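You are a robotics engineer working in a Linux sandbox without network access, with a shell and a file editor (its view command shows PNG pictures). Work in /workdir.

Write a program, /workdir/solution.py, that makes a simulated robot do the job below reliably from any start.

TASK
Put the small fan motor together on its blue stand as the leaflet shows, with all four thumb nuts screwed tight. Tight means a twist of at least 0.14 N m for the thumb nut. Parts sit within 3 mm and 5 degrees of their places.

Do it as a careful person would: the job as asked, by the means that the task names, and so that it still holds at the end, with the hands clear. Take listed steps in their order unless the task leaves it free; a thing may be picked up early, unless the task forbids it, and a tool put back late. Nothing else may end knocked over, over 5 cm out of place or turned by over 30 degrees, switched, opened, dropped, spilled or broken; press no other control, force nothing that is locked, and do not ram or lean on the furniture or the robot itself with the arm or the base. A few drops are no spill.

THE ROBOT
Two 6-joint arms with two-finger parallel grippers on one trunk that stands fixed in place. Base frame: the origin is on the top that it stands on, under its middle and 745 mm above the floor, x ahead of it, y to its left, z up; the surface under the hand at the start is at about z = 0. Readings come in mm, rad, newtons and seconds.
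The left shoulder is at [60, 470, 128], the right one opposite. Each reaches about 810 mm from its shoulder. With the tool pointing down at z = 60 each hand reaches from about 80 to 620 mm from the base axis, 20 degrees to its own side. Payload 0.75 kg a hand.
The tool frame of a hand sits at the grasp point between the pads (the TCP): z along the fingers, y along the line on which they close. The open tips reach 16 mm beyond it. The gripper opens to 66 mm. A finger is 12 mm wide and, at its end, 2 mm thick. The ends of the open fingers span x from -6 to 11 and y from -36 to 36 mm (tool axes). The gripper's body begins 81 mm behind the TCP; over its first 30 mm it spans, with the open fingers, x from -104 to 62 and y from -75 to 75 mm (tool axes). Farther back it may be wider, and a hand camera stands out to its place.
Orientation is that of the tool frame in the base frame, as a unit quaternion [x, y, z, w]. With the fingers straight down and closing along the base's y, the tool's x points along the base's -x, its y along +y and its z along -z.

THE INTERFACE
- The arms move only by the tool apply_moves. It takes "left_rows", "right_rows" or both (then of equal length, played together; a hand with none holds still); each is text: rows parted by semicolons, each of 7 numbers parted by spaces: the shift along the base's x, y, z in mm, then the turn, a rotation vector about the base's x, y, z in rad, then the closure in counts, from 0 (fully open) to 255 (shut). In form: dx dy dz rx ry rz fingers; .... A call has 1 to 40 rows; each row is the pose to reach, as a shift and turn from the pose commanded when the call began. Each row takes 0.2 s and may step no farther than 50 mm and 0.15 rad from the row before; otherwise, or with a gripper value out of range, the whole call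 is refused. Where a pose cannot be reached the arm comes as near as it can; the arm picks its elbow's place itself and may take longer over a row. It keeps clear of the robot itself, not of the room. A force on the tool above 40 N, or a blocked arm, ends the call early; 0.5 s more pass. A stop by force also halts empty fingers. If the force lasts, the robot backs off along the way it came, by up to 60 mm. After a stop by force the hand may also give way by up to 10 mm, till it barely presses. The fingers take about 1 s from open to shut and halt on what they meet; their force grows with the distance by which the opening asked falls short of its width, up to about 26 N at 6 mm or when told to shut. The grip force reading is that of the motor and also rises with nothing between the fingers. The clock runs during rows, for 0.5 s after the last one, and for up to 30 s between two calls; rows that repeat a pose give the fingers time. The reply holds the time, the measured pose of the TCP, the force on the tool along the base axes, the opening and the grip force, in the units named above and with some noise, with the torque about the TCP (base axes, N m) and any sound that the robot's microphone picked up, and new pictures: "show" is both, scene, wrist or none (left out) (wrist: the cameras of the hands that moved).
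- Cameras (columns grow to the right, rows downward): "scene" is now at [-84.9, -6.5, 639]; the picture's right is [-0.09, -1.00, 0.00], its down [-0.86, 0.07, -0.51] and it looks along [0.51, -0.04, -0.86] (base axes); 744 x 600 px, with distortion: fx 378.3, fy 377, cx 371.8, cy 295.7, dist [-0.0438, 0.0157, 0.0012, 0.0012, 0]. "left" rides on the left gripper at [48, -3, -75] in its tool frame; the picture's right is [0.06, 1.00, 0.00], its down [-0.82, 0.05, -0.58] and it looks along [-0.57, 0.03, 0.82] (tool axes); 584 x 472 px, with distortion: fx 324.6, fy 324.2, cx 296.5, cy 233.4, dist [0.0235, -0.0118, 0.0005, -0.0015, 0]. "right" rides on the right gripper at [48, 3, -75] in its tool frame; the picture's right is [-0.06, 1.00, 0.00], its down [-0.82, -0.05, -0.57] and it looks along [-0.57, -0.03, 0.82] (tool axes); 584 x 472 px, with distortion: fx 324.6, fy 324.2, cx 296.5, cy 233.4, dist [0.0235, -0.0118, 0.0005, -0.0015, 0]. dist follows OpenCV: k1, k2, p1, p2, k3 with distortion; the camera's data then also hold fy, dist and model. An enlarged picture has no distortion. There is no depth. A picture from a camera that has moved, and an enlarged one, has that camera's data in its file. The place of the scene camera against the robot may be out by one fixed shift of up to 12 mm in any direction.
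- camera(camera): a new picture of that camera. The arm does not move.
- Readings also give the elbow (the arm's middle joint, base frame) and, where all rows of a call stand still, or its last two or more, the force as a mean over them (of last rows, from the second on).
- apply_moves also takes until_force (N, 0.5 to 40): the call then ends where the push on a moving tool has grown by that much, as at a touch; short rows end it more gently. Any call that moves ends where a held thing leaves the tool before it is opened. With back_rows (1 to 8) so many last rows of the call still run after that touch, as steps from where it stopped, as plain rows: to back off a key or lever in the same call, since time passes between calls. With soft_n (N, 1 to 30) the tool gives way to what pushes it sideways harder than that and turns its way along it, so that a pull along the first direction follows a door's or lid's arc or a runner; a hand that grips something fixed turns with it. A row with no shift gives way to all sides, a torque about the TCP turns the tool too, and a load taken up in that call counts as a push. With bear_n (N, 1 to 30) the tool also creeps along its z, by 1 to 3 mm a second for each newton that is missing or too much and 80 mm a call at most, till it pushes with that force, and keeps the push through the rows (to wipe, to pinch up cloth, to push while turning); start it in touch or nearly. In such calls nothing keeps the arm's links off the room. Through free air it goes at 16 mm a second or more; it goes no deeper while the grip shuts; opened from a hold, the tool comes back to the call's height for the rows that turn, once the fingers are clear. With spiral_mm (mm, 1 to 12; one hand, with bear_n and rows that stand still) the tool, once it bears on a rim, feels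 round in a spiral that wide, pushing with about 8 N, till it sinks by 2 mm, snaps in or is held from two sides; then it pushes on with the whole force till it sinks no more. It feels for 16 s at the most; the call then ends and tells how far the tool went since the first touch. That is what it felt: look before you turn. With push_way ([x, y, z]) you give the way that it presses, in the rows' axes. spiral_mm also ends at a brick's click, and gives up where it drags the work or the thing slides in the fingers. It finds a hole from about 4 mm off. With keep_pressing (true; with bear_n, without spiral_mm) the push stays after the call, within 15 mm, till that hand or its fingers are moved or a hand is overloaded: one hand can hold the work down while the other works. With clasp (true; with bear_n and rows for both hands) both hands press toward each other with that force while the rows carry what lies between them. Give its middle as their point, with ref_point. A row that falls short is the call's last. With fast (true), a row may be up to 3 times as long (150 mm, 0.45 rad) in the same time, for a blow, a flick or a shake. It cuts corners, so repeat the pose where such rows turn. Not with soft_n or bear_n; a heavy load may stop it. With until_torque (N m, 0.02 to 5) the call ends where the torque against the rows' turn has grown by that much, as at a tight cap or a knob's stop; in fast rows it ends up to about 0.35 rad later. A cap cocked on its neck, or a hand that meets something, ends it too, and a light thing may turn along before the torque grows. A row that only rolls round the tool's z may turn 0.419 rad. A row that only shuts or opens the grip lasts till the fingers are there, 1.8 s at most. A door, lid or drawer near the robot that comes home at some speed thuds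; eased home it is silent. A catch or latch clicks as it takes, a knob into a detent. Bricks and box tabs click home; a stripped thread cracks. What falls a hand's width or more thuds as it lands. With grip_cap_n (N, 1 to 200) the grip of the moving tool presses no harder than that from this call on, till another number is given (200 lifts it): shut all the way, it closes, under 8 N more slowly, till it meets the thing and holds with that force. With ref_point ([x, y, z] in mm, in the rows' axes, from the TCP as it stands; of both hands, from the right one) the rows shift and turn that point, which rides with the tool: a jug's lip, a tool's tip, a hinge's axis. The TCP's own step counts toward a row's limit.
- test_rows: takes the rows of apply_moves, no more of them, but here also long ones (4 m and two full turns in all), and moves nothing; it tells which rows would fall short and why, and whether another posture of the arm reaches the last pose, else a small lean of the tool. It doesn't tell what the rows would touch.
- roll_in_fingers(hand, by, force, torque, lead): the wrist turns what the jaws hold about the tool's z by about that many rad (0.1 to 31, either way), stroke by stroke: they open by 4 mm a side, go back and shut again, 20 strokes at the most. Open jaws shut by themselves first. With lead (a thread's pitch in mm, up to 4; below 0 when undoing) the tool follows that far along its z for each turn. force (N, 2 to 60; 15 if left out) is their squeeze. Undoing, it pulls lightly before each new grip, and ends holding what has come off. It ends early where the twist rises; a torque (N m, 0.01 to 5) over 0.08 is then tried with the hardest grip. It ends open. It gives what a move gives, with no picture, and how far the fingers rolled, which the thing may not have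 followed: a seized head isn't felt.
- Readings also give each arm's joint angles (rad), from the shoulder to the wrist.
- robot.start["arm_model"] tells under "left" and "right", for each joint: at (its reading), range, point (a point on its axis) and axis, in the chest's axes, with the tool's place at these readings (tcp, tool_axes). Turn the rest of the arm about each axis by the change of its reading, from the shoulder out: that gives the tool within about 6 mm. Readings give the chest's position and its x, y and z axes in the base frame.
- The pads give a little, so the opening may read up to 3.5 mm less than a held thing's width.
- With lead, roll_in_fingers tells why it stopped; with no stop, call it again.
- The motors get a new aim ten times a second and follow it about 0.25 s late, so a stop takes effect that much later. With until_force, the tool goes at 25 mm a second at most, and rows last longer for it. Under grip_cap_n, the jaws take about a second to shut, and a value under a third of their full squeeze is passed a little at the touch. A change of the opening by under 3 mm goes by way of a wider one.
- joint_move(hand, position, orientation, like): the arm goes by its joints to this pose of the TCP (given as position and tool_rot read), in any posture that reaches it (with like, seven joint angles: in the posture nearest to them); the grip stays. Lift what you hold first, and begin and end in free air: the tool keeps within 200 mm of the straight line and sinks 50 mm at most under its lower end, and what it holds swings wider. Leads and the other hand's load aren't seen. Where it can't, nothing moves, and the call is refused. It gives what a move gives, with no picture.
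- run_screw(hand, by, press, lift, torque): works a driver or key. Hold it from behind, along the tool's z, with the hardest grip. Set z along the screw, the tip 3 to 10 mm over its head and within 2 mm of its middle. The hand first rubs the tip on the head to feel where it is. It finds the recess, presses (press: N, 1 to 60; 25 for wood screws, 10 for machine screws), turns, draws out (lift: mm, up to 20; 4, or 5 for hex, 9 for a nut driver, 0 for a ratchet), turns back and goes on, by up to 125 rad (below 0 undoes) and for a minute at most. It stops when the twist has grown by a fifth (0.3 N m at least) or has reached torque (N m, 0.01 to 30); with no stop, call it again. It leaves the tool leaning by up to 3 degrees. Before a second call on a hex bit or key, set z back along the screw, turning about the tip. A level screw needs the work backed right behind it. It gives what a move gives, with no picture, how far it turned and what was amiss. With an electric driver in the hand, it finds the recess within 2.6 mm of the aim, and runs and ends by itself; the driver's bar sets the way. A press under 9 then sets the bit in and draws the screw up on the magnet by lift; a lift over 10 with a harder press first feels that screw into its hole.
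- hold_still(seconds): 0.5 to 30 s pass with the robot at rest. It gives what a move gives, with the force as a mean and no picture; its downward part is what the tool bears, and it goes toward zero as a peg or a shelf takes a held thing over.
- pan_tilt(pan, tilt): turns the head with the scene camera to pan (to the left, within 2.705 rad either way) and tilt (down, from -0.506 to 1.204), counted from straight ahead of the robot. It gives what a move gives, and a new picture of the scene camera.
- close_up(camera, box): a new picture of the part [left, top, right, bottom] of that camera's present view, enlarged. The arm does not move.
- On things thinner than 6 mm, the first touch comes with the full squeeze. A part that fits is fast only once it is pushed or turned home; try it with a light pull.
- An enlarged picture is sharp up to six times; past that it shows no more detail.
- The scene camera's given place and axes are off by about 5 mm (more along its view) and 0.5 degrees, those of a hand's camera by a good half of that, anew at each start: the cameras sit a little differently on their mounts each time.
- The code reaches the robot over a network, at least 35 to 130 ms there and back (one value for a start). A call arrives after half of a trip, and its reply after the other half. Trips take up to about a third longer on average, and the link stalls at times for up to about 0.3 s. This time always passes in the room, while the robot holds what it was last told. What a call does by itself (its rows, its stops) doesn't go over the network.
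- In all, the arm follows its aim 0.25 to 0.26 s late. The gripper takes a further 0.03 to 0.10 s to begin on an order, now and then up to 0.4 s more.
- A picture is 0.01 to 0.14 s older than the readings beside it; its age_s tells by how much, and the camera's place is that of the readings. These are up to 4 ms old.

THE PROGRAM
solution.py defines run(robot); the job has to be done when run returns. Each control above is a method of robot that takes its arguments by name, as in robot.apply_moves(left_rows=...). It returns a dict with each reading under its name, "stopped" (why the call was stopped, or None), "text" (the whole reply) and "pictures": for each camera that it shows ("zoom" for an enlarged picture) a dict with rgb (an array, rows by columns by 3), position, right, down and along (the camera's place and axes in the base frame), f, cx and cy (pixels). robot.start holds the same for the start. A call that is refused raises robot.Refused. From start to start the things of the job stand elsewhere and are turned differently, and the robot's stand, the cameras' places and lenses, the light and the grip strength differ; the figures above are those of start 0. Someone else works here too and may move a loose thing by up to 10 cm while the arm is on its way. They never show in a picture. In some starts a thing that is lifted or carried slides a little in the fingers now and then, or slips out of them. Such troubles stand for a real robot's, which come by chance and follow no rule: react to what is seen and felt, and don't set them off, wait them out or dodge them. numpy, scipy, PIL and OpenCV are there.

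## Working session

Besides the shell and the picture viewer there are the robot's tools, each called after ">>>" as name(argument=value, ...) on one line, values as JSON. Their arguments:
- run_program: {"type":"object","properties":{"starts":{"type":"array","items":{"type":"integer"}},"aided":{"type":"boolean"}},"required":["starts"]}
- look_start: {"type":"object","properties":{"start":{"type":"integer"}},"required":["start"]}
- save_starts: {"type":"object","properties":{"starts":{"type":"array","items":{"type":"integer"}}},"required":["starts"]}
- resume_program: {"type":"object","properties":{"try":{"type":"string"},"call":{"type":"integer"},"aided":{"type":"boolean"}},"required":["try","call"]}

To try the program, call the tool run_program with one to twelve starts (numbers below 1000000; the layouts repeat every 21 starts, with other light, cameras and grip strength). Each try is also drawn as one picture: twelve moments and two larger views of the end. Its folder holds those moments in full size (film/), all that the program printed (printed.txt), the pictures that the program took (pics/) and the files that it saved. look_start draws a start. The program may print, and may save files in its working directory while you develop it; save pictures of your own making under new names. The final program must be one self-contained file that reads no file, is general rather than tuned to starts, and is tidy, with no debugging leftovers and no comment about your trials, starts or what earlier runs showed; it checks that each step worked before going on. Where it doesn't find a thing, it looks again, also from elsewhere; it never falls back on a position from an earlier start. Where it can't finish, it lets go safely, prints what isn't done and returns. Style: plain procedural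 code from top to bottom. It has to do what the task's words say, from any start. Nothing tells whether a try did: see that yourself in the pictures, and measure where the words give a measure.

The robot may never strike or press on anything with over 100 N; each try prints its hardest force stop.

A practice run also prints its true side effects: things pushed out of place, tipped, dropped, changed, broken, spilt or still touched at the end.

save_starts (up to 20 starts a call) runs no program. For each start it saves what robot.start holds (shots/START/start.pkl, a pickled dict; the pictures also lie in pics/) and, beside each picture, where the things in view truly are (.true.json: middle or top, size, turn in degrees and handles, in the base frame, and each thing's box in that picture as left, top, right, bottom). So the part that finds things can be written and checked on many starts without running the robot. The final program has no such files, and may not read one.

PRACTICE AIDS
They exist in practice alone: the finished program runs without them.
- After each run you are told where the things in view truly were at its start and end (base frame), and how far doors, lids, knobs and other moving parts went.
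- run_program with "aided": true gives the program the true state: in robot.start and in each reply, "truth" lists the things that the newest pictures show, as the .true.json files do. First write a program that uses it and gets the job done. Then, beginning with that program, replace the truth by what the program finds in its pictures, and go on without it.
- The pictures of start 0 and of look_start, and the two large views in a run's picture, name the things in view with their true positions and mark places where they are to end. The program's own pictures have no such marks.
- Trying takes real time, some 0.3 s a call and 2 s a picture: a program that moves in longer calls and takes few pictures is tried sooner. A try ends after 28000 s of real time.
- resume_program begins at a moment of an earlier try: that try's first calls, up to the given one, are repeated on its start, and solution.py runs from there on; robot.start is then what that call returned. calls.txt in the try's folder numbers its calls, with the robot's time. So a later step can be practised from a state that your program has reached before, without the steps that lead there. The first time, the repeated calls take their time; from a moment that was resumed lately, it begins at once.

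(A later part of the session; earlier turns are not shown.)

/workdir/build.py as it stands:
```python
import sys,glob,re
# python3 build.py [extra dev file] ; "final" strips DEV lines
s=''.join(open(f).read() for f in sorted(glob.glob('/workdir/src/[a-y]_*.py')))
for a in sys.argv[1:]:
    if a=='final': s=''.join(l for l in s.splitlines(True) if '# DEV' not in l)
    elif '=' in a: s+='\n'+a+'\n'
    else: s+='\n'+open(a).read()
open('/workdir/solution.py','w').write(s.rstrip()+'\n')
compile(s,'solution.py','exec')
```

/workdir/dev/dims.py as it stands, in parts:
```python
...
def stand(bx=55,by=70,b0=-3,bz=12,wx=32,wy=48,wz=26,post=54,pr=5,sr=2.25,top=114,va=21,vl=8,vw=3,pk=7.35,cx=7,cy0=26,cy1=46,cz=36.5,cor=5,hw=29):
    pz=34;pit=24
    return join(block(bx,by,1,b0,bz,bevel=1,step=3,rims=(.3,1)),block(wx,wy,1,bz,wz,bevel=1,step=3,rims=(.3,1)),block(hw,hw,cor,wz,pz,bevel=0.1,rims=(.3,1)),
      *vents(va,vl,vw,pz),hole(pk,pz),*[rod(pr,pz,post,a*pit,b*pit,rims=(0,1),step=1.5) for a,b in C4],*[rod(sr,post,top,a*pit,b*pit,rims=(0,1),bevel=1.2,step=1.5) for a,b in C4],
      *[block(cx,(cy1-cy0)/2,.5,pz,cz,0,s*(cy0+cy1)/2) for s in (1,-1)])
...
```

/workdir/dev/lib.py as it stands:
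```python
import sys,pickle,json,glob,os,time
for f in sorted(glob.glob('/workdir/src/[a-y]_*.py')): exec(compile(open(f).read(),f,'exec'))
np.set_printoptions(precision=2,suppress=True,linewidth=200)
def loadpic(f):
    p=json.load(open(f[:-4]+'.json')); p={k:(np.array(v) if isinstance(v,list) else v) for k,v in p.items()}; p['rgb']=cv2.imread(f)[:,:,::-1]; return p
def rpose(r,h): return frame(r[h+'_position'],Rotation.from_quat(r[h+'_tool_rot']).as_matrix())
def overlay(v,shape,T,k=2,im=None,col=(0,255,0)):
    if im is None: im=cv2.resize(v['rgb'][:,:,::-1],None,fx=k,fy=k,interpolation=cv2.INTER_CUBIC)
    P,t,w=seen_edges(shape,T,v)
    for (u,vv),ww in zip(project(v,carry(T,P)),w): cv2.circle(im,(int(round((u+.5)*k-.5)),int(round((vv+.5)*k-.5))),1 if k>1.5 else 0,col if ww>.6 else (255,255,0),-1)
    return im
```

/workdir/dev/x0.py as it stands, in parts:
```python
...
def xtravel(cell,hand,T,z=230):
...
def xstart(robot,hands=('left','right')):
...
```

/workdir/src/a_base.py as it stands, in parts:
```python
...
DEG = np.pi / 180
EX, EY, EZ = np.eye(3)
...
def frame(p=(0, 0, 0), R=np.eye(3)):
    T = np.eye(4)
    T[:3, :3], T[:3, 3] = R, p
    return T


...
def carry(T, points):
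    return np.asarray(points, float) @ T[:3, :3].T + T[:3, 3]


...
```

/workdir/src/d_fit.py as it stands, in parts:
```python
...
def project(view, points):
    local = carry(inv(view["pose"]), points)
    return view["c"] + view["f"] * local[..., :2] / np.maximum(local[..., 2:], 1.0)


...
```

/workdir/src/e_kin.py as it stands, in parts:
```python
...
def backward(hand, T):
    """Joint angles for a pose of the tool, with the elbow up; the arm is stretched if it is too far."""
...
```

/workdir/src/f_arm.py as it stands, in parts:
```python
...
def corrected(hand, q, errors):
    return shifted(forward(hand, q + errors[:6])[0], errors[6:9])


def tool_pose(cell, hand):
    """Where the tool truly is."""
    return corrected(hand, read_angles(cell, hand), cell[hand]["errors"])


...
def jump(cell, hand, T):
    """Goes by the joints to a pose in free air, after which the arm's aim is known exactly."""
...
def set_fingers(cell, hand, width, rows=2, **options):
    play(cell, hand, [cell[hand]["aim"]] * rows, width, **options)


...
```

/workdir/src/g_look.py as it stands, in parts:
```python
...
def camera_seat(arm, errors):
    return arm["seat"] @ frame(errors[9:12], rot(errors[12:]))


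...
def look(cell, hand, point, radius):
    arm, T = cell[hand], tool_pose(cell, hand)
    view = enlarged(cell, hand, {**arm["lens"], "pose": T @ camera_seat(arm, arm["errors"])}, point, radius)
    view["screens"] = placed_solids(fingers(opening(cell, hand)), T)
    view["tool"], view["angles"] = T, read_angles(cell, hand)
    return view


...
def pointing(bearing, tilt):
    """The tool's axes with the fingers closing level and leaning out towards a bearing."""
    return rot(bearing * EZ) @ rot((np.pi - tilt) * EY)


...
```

```bash
cd /workdir; for d in runs/017*; do echo $d; tail -n +8 $d/printed.txt | grep -v "see roll" | cut -c1-135; done
```

```text
runs/017_start0
at grasp [ 0.19 -0.07 -0.25]
   shut w 18.8 gf 26.0 F [-1.1, -1.5, 1.8] M [0.04, 0.03, -0.02] t 49.9 []
  see up 0.70 moved [-0.33 -0.14 -0.09] axis [-0.53  0.22] in hand [ 0.45  0.17 13.14] [0.51 0.51]
   over [-25.12 -24.1  122.9 ] [0.47 0.5 ] -115.0 lag [  2. -20.  11.  -1.  -7.   1.] F [5.6, 8.1, 1.0] w 18.8
   hover [-23.22 -24.27 123.18] [-0.03  0.41] -115.4 lag [ -1. -21.  22.   1. -13.   2.] F [3.7, 7.1, 1.4] w 18.8
   relaxed [-24.12 -23.16 121.9 ] [0.16 0.17] -114.9 lag [-0. -3.  1. -0.  0.  2.] F [3.7, 6.6, 0.8] w 18.8
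  stand 0.77 [-0.04  0.37  0.05]
  see hover 0.69 moved [-0.07 -0.01  0.13] axis [0.3  0.05] in hand [ 0.5   0.23 13.01] [0.53 0.33]
    steady 1 [ 0.25 -0.03] [ 0.62 -0.53 -0.22]
   stroke [-24.21 -23.18 116.93] [0.52 0.57] -115.0 lag [-1. 23.  1. -0. -0.  0.] F [0.8, -0.2, 5.4] w 18.5
   down [-24.44 -24.04 116.19] [0.06 0.24] -115.5 lag [ -2. -16.  17.  -2. -11.  -1.] F [4.1, 8.0, 3.2] w 18.5
   stroke [-24.29 -24.04 116.1 ] [-0.06  0.19] -115.5 lag [-2. 23. 12. -0. -7. -1.] F [-1.3, -2.0, 7.6] w 18.4
  see in 0.70 moved [-0.33 -0.46 -0.08] axis [0.83 1.29] in hand [ 1.06  0.24 13.09] [-0.88  0.21]
47.16755795478821
first 2.69 [-24.1  -24.35 140.57] lag [-2. 23. 10. -1. -9.  6.] Mz 0.0 w 18.4 26.4 []
0 2.69 [-24.39 -24.47 138.99] lag [-2.  6. -3. -1.  1.  4.] Mz 0.0 w 19.0 25.7 []
[-24.3  -23.6  114.64] [([329.0, -4.0, 134.0], 0, 153.0)] 61 86.2
1 2.69 [-24.19 -24.07 138.28] lag [-2.  6. -3. -1.  2.  4.] Mz -0.01 w 19.1 26.0 []
2 2.69 [-24.28 -24.7  141.4 ] lag [-1.  9.  4. -2. -6.  7.] Mz 0.05 w 18.6 26.0 []
3 2.69 [-24.21 -24.19 138.38] lag [-2.  7. -1. -0.  0.  5.] Mz 0.08 w 18.7 25.8 []
[-24.08 -23.76 112.35] [([329.0, -4.0, 132.0], 0, -49.0)] 90 115.9
4 2.69 [-24.22 -23.73 138.47] lag [-3.  7.  3. -0. -1.  7.] Mz 0.01 w 18.9 26.2 []
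5 2.69 [-24.2  -23.4  136.87] lag [-3.  6.  1. -0.  2.  8.] Mz 0.03 w 18.8 25.7 []
6 2.68 [-24.2  -24.98 134.27] lag [-2.  4. -3.  2. -2. 17.] Mz 0.1 w 18.8 26.4 []
[-24.11 -23.77 110.54] [([329.0, -4.0, 130.0], 0, -115.0)] 116 146.2
Traceback (most recent call last):
  File "solution.py", line 795, in run
    set_fingers(cell,h,25,1);roll(-2.7,25);set_fingers(cell,h,0,2);roll(2.7,0);tell(k)
                                                                   ~~~~^^^^^^^
  File "solution.py", line 788, in roll
    play(cell,h,[a+np.eye(6)[5]*(to-a[5])*(k+1)/n for k in range(n)],w,**kw)
    ~~~~^^^^^^^^^^^^^^^^^^^^^^^^^^^^^^^^^^^^^^^^^^^^^^^^^^^^^^^^^^^^^^^^^^^^
  File "solution.py", line 537, in play
    raise RuntimeError("the %s arm was stopped: %s" % (hand, reply["stopped"]))
RuntimeError: the right arm was stopped: stopped in row 14 (right hand): the held thing left the tool; the commanded pose is now the me
runs/017_start21
at grasp [ 0.67 -0.15  0.36]
   shut w 18.7 gf 32.8 F [-1.1, -0.7, 3.7] M [-0.02, 0.04, -0.02] t 50.0 []
  see up 0.64 moved [-0.24  0.01  0.3 ] axis [0.07 0.51] in hand [ 0.8   0.18 12.42] [-4.64 -0.  ]
   over [ 24.77 -24.35 125.88] [-0.18  0.09] -117.2 lag [  2. -10.   1.   1.   4.  -1.] F [3.6, 6.7, 0.2] w 18.5
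   hover [ 23.58 -24.29 118.5 ] [0.25 0.38] -116.9 lag [  1. -14.  -6.   3.   6.  -3.] F [6.0, 8.6, 1.0] w 18.5
   relaxed [ 25.39 -24.48 126.17] [-0.24 -0.07] -117.0 lag [ 1.  0.  1.  1.  1. -0.] F [1.5, 2.5, 1.3] w 18.5
  stand 0.76 [-0.47  0.17 -0.36]
  see hover 0.72 moved [-0.02 -0.05  0.12] axis [-0.22 -0.06] in hand [ 0.84  0.16 12.29] [-4.66 -0.01]
    steady 1 [0.38 0.03] [ 0.48 -0.64 -1.83]
   stroke [ 23.23 -24.5  116.63] [0.87 0.46] -115.1 lag [  3.  24. -14.  -4.   3.   2.] F [-2.6, -2.7, 1.1] w 18.5
   down [ 23.3  -24.74 115.49] [0.07 0.17] -116.8 lag [ 2. -9.  2. -2. -2.  4.] F [5.7, 7.1, 2.8] w 18.5
   stroke [ 23.31 -24.77 115.42] [0.05 0.23] -116.8 lag [ 2. 18.  3. -2. -3.  4.] F [-0.9, 1.0, 5.8] w 18.5
  see in 0.71 moved [-0.09 -0.12  0.07] axis [0.99 1.61] in hand [ 0.97  0.17 12.22] [-6.33 -0.03]
47.74098467826843
first 2.69 [ 23.56 -25.02 138.62] lag [ 2. 15.  5. -1. -5.  7.] Mz -0.03 w 18.5 32.7 []
0 2.69 [ 23.71 -26.37 133.92] lag [ 3.  0. -7. -0. -1. 11.] Mz 0.04 w 18.5 33.5 []
[ 24.34 -24.26 115.63] [([378.0, -5.0, 134.0], 0, 158.0)] 62 86.3
1 2.69 [ 23.71 -25.46 134.32] lag [ 1.  2. -6.  2.  2.  9.] Mz 0.02 w 18.4 32.8 []
2 2.69 [ 24.29 -28.9  133.4 ] lag [  6.   0.  -4.   1. -13.   8.] Mz 0.01 w 18.5 32.8 []
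3 2.69 [ 25.79 -26.27 135.7 ] lag [ 5.  2.  2.  3. -2.  8.] Mz 0.01 w 18.3 32.6 []
[ 23.97 -23.95 116.25] [([379.0, -7.0, 132.0], 0, -24.0)] 89 115.8
4 2.69 [ 25.76 -27.15 134.21] lag [ 6.  7. -9.  2.  4.  5.] Mz 0.0 w 18.5 32.9 []
5 2.69 [ 25.56 -27.1  136.6 ] lag [ 6.  9. -3.  3. -2. 11.] Mz 0.0 w 18.6 33.5 []
6 2.68 [ 25.58 -27.18 133.38] lag [ 5.  7. -8.  4.  1. 22.] Mz 0.13 w 18.8 33.0 []
[ 24.28 -24.11 113.28] [([379.0, -7.0, 130.0], 0, -96.0)] 119 145.4
grip -0.30 [ 25.61 -27.37 134.51] lag [ 7.  5.  2.  0. -7.  0.] Mz -0.07 w 18.4 33.2 []
[([379.0, -7.0, 130.0], 0, -96.0)]
-0.28 -0.30 [ 25.69 -27.37 134.41] lag [ 7.  5.  2.  0. -7. 16.] Mz 0.05 w 18.4 32.7 []
-0.26 -0.28 [ 25.68 -27.19 134.51] lag [ 7.  5.  3. -1. -7. 20.] Mz 0.13 w 18.6 33.2 []
-0.24 -0.26 [ 25.81 -27.04 134.42] lag [ 7.  5.  2. -1. -5. 15.] Mz 0.08 w 18.3 32.8 []
-0.2 -0.22 [ 25.78 -26.99 134.44] lag [ 7.  5.  1. -1. -4. 24.] Mz 0.15 w 18.3 33.3 []
-0.1 -0.13 [ 25.9  -26.96 134.42] lag [ 7.  6. -1. -1. -2. 29.] Mz 0.23 w 18.3 33.0 []
0.1 0.06 [ 26.31 -26.65 134.21] lag [ 6.  7. -4.  2.  3. 36.] Mz 0.27 w 18.3 33.5 []
0.4 0.38 [ 26.38 -27.19 134.24] lag [ 6.  5.  1.  4. -3. 17.] Mz 0.09 w 18.6 33.4 []
[([379.0, -7.0, 130.0], 0, -105.0)]
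grip -0.30 [ 25.64 -27.12 131.81] lag [ 6.  6. -9.  3.  3. -1.] Mz -0.01 w 18.9 33.4 []
[([379.0, -6.0, 130.0], 0, -105.0)]
-0.28 -0.30 [ 25.55 -27.11 131.81] lag [ 6.  6. -9.  3.  3. 17.] Mz 0.1 w 18.9 33.5 []
-0.26 -0.29 [ 25.59 -27.09 131.82] lag [ 6.  6. -8.  2.  2. 30.] Mz 0.23 w 18.9 33.0 []
-0.24 -0.27 [ 25.61 -27.3  131.81] lag [ 6.  6. -8.  2.  1. 29.] Mz 0.18 w 18.9 33.2 []
-0.2 -0.22 [ 25.32 -27.66 131.83] lag [ 6.  2. -1.  2. -7. 18.] Mz 0.16 w 18.8 32.7 []
-0.1 -0.12 [ 25.41 -27.36 131.91] lag [  6.  -3.   8.   0. -13.  16.] Mz 0.1 w 18.5 32.8 []
0.1 0.06 [ 25.79 -26.89 131.9 ] lag [ 6. -2.  7.  1. -9. 39.] Mz 0.27 w 18.5 32.9 []
0.4 0.38 [ 25.99 -27.11 131.93] lag [ 6.  2. -1.  4. -3. 19.] Mz 0.12 w 18.5 32.5 []
[([379.0, -6.0, 130.0], 0, -105.0)]
                                                                                                                                       
runs/017_start42
at grasp [ 0.58  0.55 -0.06]
   shut w 17.1 gf 26.2 F [-1.1, -1.4, -0.1] M [0.04, -0.03, 0.0] t 49.5 []
  see up 0.66 moved [-0.45 -0.31  0.75] axis [-0.12  0.59] in hand [-0.23  0.16  5.57] [-3.61  0.05]
   over [ 23.18 -23.58 121.75] [0.12 0.76] -117.1 lag [ -2. -24.  15.   3.  -9.   1.] F [4.7, 8.4, 0.7] w 17.1
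   hover [ 23.02 -23.66 119.56] [0.17 0.45] -117.1 lag [ -5. -17.   4.   5.  -1.  -2.] F [5.1, 8.1, 1.3] w 17.1
   relaxed [ 22.78 -23.43 122.26] [0.14 0.24] -117.5 lag [-1. -1. -1.  0.  1. -3.] F [-1.4, -2.5, -2.1] w 17.1
  stand 0.75 [-0.36  0.48  0.45]
  see hover 0.68 moved [-0.07 -0.12  0.4 ] axis [0.02 0.46] in hand [-0.11  0.15  5.17] [-3.72  0.28]
    steady 8 [ 0.12 -0.24] [ 0.78 -0.37  1.98]
   stroke [ 23.24 -24.27 115.79] [0.62 1.16] -119.2 lag [ 0. 20.  6. -0. -7.  3.] F [-0.2, -0.6, 7.6] w 16.9
   down [ 23.33 -24.1  115.76] [0.11 0.23] -117.5 lag [ -4. -15.  14.   4.  -9.  -9.] F [3.7, 7.7, 2.7] w 16.9
   stroke [ 23.41 -24.08 115.75] [ 0.15 -0.14] -117.1 lag [-2. 27. -0. -1.  3. -0.] F [-0.3, -1.6, 5.4] w 16.9
  see in 0.72 moved [-0.18 -0.24  0.66] axis [1.09 1.39] in hand [0.14 0.17 4.49] [-5.51  0.35]
62.1192741394043
first 2.69 [ 23.88 -23.27 131.9 ] lag [-3. 19. 10.  0.  1. 11.] Mz 0.01 w 16.7 25.7 []
0 2.69 [ 24.01 -25.54 127.99] lag [-1.  2. -2.  3.  1. 13.] Mz 0.03 w 16.1 26.0 []
[ 24.06 -23.94 115.94] [([377.0, -5.0, 134.0], 0, 155.0)] 77 105.4
1 2.69 [ 24.17 -24.91 127.79] lag [-1.  1.  2.  2.  1. 12.] Mz 0.0 w 16.2 25.9 []
2 2.69 [ 24.3  -24.77 128.49] lag [-2.  5. -2.  3.  5. 12.] Mz 0.05 w 16.4 25.5 []
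3 2.69 [ 24.3  -25.45 127.49] lag [-1.  7. -6.  3.  6. 13.] Mz 0.03 w 16.2 25.8 []
[ 24.5  -24.22 114.12] [([378.0, -5.0, 132.0], 0, -50.0)] 104 134.2
4 2.69 [ 24.   -25.45 126.81] lag [-1.  4. -1.  2.  1. 13.] Mz 0.02 w 16.2 25.6 []
5 2.69 [ 24.   -25.26 124.1 ] lag [-1.  1. -2.  3.  2. 11.] Mz 0.03 w 15.4 26.0 []
6 2.69 [ 39.24 -38.58 128.6 ] lag [ 31.  15. -10.  11.  -2.   9.] Mz 0.03 w 0.0 20.4 []
[ 24.24 -24.14 105.13] [([395.0, 3.0, 130.0], 0, -106.0)] 130 163.1
Traceback (most recent call last):
  File "solution.py", line 797, in run
    a=arm['aim'].copy();a[1]+=.68/560;play(cell,h,[a])
                                      ~~~~^^^^^^^^^^^^
  File "solution.py", line 537, in play
    raise RuntimeError("the %s arm was stopped: %s" % (hand, reply["stopped"]))
RuntimeError: the right arm was stopped: stopped in row 1 (right hand): the held thing left the tool; the commanded pose is now the mea
```

```bash
cd /workdir
cat > dev/x1.py <<'E'
def run(robot):
    cell=xstart(robot,())
    jump(cell,'left',frame([330,300,260],pointing(-90*DEG,58*DEG)));V=[]
    for b,w in ((0,66),(90,66),(90,10),(180,20)):
        xtravel(cell,'right',frame([330,-40,190],pointing(b*DEG,0)),0);set_fingers(cell,'right',w)
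        T=tool_pose(cell,'right');v=look(cell,'left',carry(T,-110*EZ),150);V.append((v,T))
    pickle.dump(V,open('v.pkl','wb'))
E
python3 build.py dev/x0.py dev/x1.py
```

```text
(no output)
```

>>> run_program(starts=[0], aided=true)

```text
start 0: the program ran to its end; ended at 32 s after 16 calls; force stops 0; side effects: none; picture: runs/018_start0/film.png
truly, at the start (base frame, mm): bronze bush middle [421.0, 113.0, 16.0], turned 125.0 degrees; felt oil ring middle [482.0, 20.0, 14.0], turned -1.0 degrees; bronze bush middle [459.0, 61.0, 16.0], turned 116.0 degrees; felt oil ring middle [261.0, 268.0, 14.0], turned -3.0 degrees; copper wound stator middle [278.0, 175.0, 26.0], turned 3.0 degrees; rotor middle [178.0, -207.0, 59.0], turned 99.0 degrees; shaft spacer middle [452.0, 359.0, 5.0], turned 79.0 degrees; end bell middle [101.0, 72.0, 9.0], turned 11.0 degrees; round vented cover middle [479.0, -285.0, 19.0], turned -72.0 degrees; thumb nut middle [275.0, 90.0, 20.0], turned 87.0 degrees; thumb nut middle [489.0, -110.0, 20.0], turned 100.0 degrees; thumb nut middle [292.0, -235.0, 20.0], turned -117.0 degrees; thumb nut middle [446.0, -29.0, 20.0], turned 162.0 degrees; motor stand middle [353.0, 20.0, 68.0], turned -90.0 degrees; motor parts board middle [363.0, 20.0, 13.0], turned -90.0 degrees; motor leaflet middle [621.0, 17.0, 133.0], turned -93.0 degrees
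truly, at the end (base frame, mm): bronze bush middle [421.0, 113.0, 16.0], turned 125.0 degrees; felt oil ring middle [482.0, 20.0, 14.0], turned -1.0 degrees; bronze bush middle [459.0, 61.0, 16.0], turned 116.0 degrees; felt oil ring middle [261.0, 268.0, 14.0], turned -3.0 degrees; copper wound stator middle [278.0, 175.0, 26.0], turned 3.0 degrees; rotor middle [178.0, -207.0, 59.0], turned 99.0 degrees; shaft spacer middle [452.0, 359.0, 5.0], turned 79.0 degrees; end bell middle [101.0, 72.0, 9.0], turned 11.0 degrees; round vented cover middle [479.0, -285.0, 19.0], turned -72.0 degrees; thumb nut middle [275.0, 90.0, 20.0], turned 87.0 degrees; thumb nut middle [292.0, -235.0, 20.0], turned -117.0 degrees; thumb nut middle [446.0, -29.0, 20.0], turned 162.0 degrees; motor stand middle [353.0, 20.0, 68.0], turned -90.0 degrees; motor parts board middle [363.0, 20.0, 13.0], turned -90.0 degrees; motor leaflet middle [621.0, 17.0, 133.0], turned -93.0 degrees; yellow t-shirt middle [311.0, 558.0, 32.0], its own corners (two of the hem, then the upper outer ends) [[290.0, 615.0, 1.0], [337.0, 565.0, 1.0], [301.0, 452.0, 4.0], [275.0, 530.0, 1.0]], the middle of its top edge [278.0, 543.0, 59.0], 18% lying open
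```

```bash
cd /workdir && cat > dev/t6.py <<'E'
exec(open('/workdir/dev/lib.py').read())
V=pickle.load(open(sorted(glob.glob('/workdir/runs/*/v.pkl'))[-1],'rb'));c=pickle.load(open('/workdir/runs/014_start0/s4.pkl','rb'));o=[]
for i,(v,T) in enumerate(V[:3]):
    T=corrected('right',backward('right',T),c['right']['errors']);v['pose']=corrected('left',v['angles'],c['left']['errors'])@camera_seat(c['left'],c['left']['errors'])
    k=1.6;im=cv2.resize((255*(v['rgb'][:,:,::-1]/255.)**.55).astype(np.uint8),None,fx=k,fy=k,interpolation=cv2.INTER_CUBIC)
    for a in range(-120,121,20):
        for z in range(20,-261,-20):
            u=(project(v,carry(T,[a,0,z] if i==0 else [0,a,z]))*k).astype(int);cv2.circle(im,tuple(map(int,u)),3 if a%100==0 and z%100==0 else 1,(0,0,255),-1)
    o.append(im[:,140:800])
cv2.imwrite('/workdir/view/a.png',np.hstack(o))
E
python3 dev/t6.py
```

```text
(no output)
```

View /workdir/view/a.png

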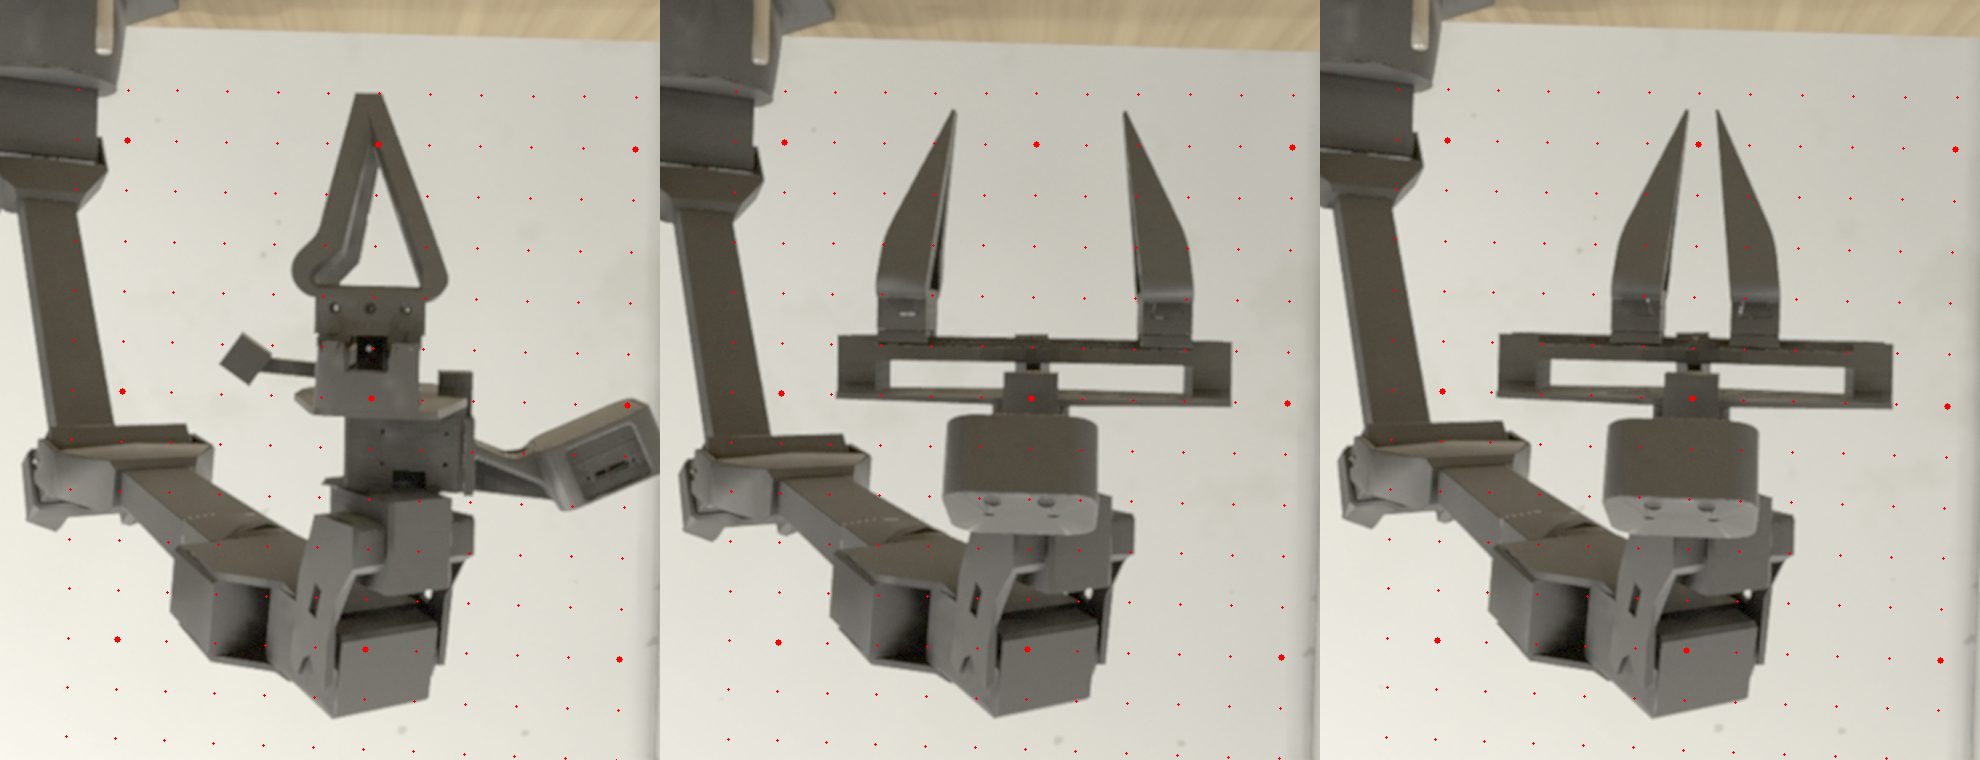

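```bash
cd /workdir && ls && wc -l src/* dev/* && cat build.py
```

```text
build.py
dev
mont.py
pics
runs
shots
solution.py
src
start0
view
    76 src/a_base.py
   120 src/b_shapes.py
    65 src/c_parts.py
   159 src/d_fit.py
    37 src/e_kin.py
   124 src/f_arm.py
    78 src/g_look.py
  3924 dev/cal.pkl
    71 dev/dims.py
    51 dev/fing.py
    46 dev/k0.py
    11 dev/lib.py
    17 dev/t1.py
    16 dev/t2.py
    30 dev/t3.py
    31 dev/t4.py
    31 dev/t5.py
    10 dev/t6.py
   117 dev/x0.py
     7 dev/x1.py
  5021 total
import sys,glob,re
# python3 build.py [extra dev file] ; "final" strips DEV lines
s=''.join(open(f).read() for f in sorted(glob.glob('/workdir/src/[a-y]_*.py')))
for a in sys.argv[1:]:
    if a=='final': s=''.join(l for l in s.splitlines(True) if '# DEV' not in l)
    elif '=' in a: s+='\n'+a+'\n'
    else: s+='\n'+open(a).read()
open('/workdir/solution.py','w').write(s.rstrip()+'\n')
compile(s,'solution.py','exec')
```

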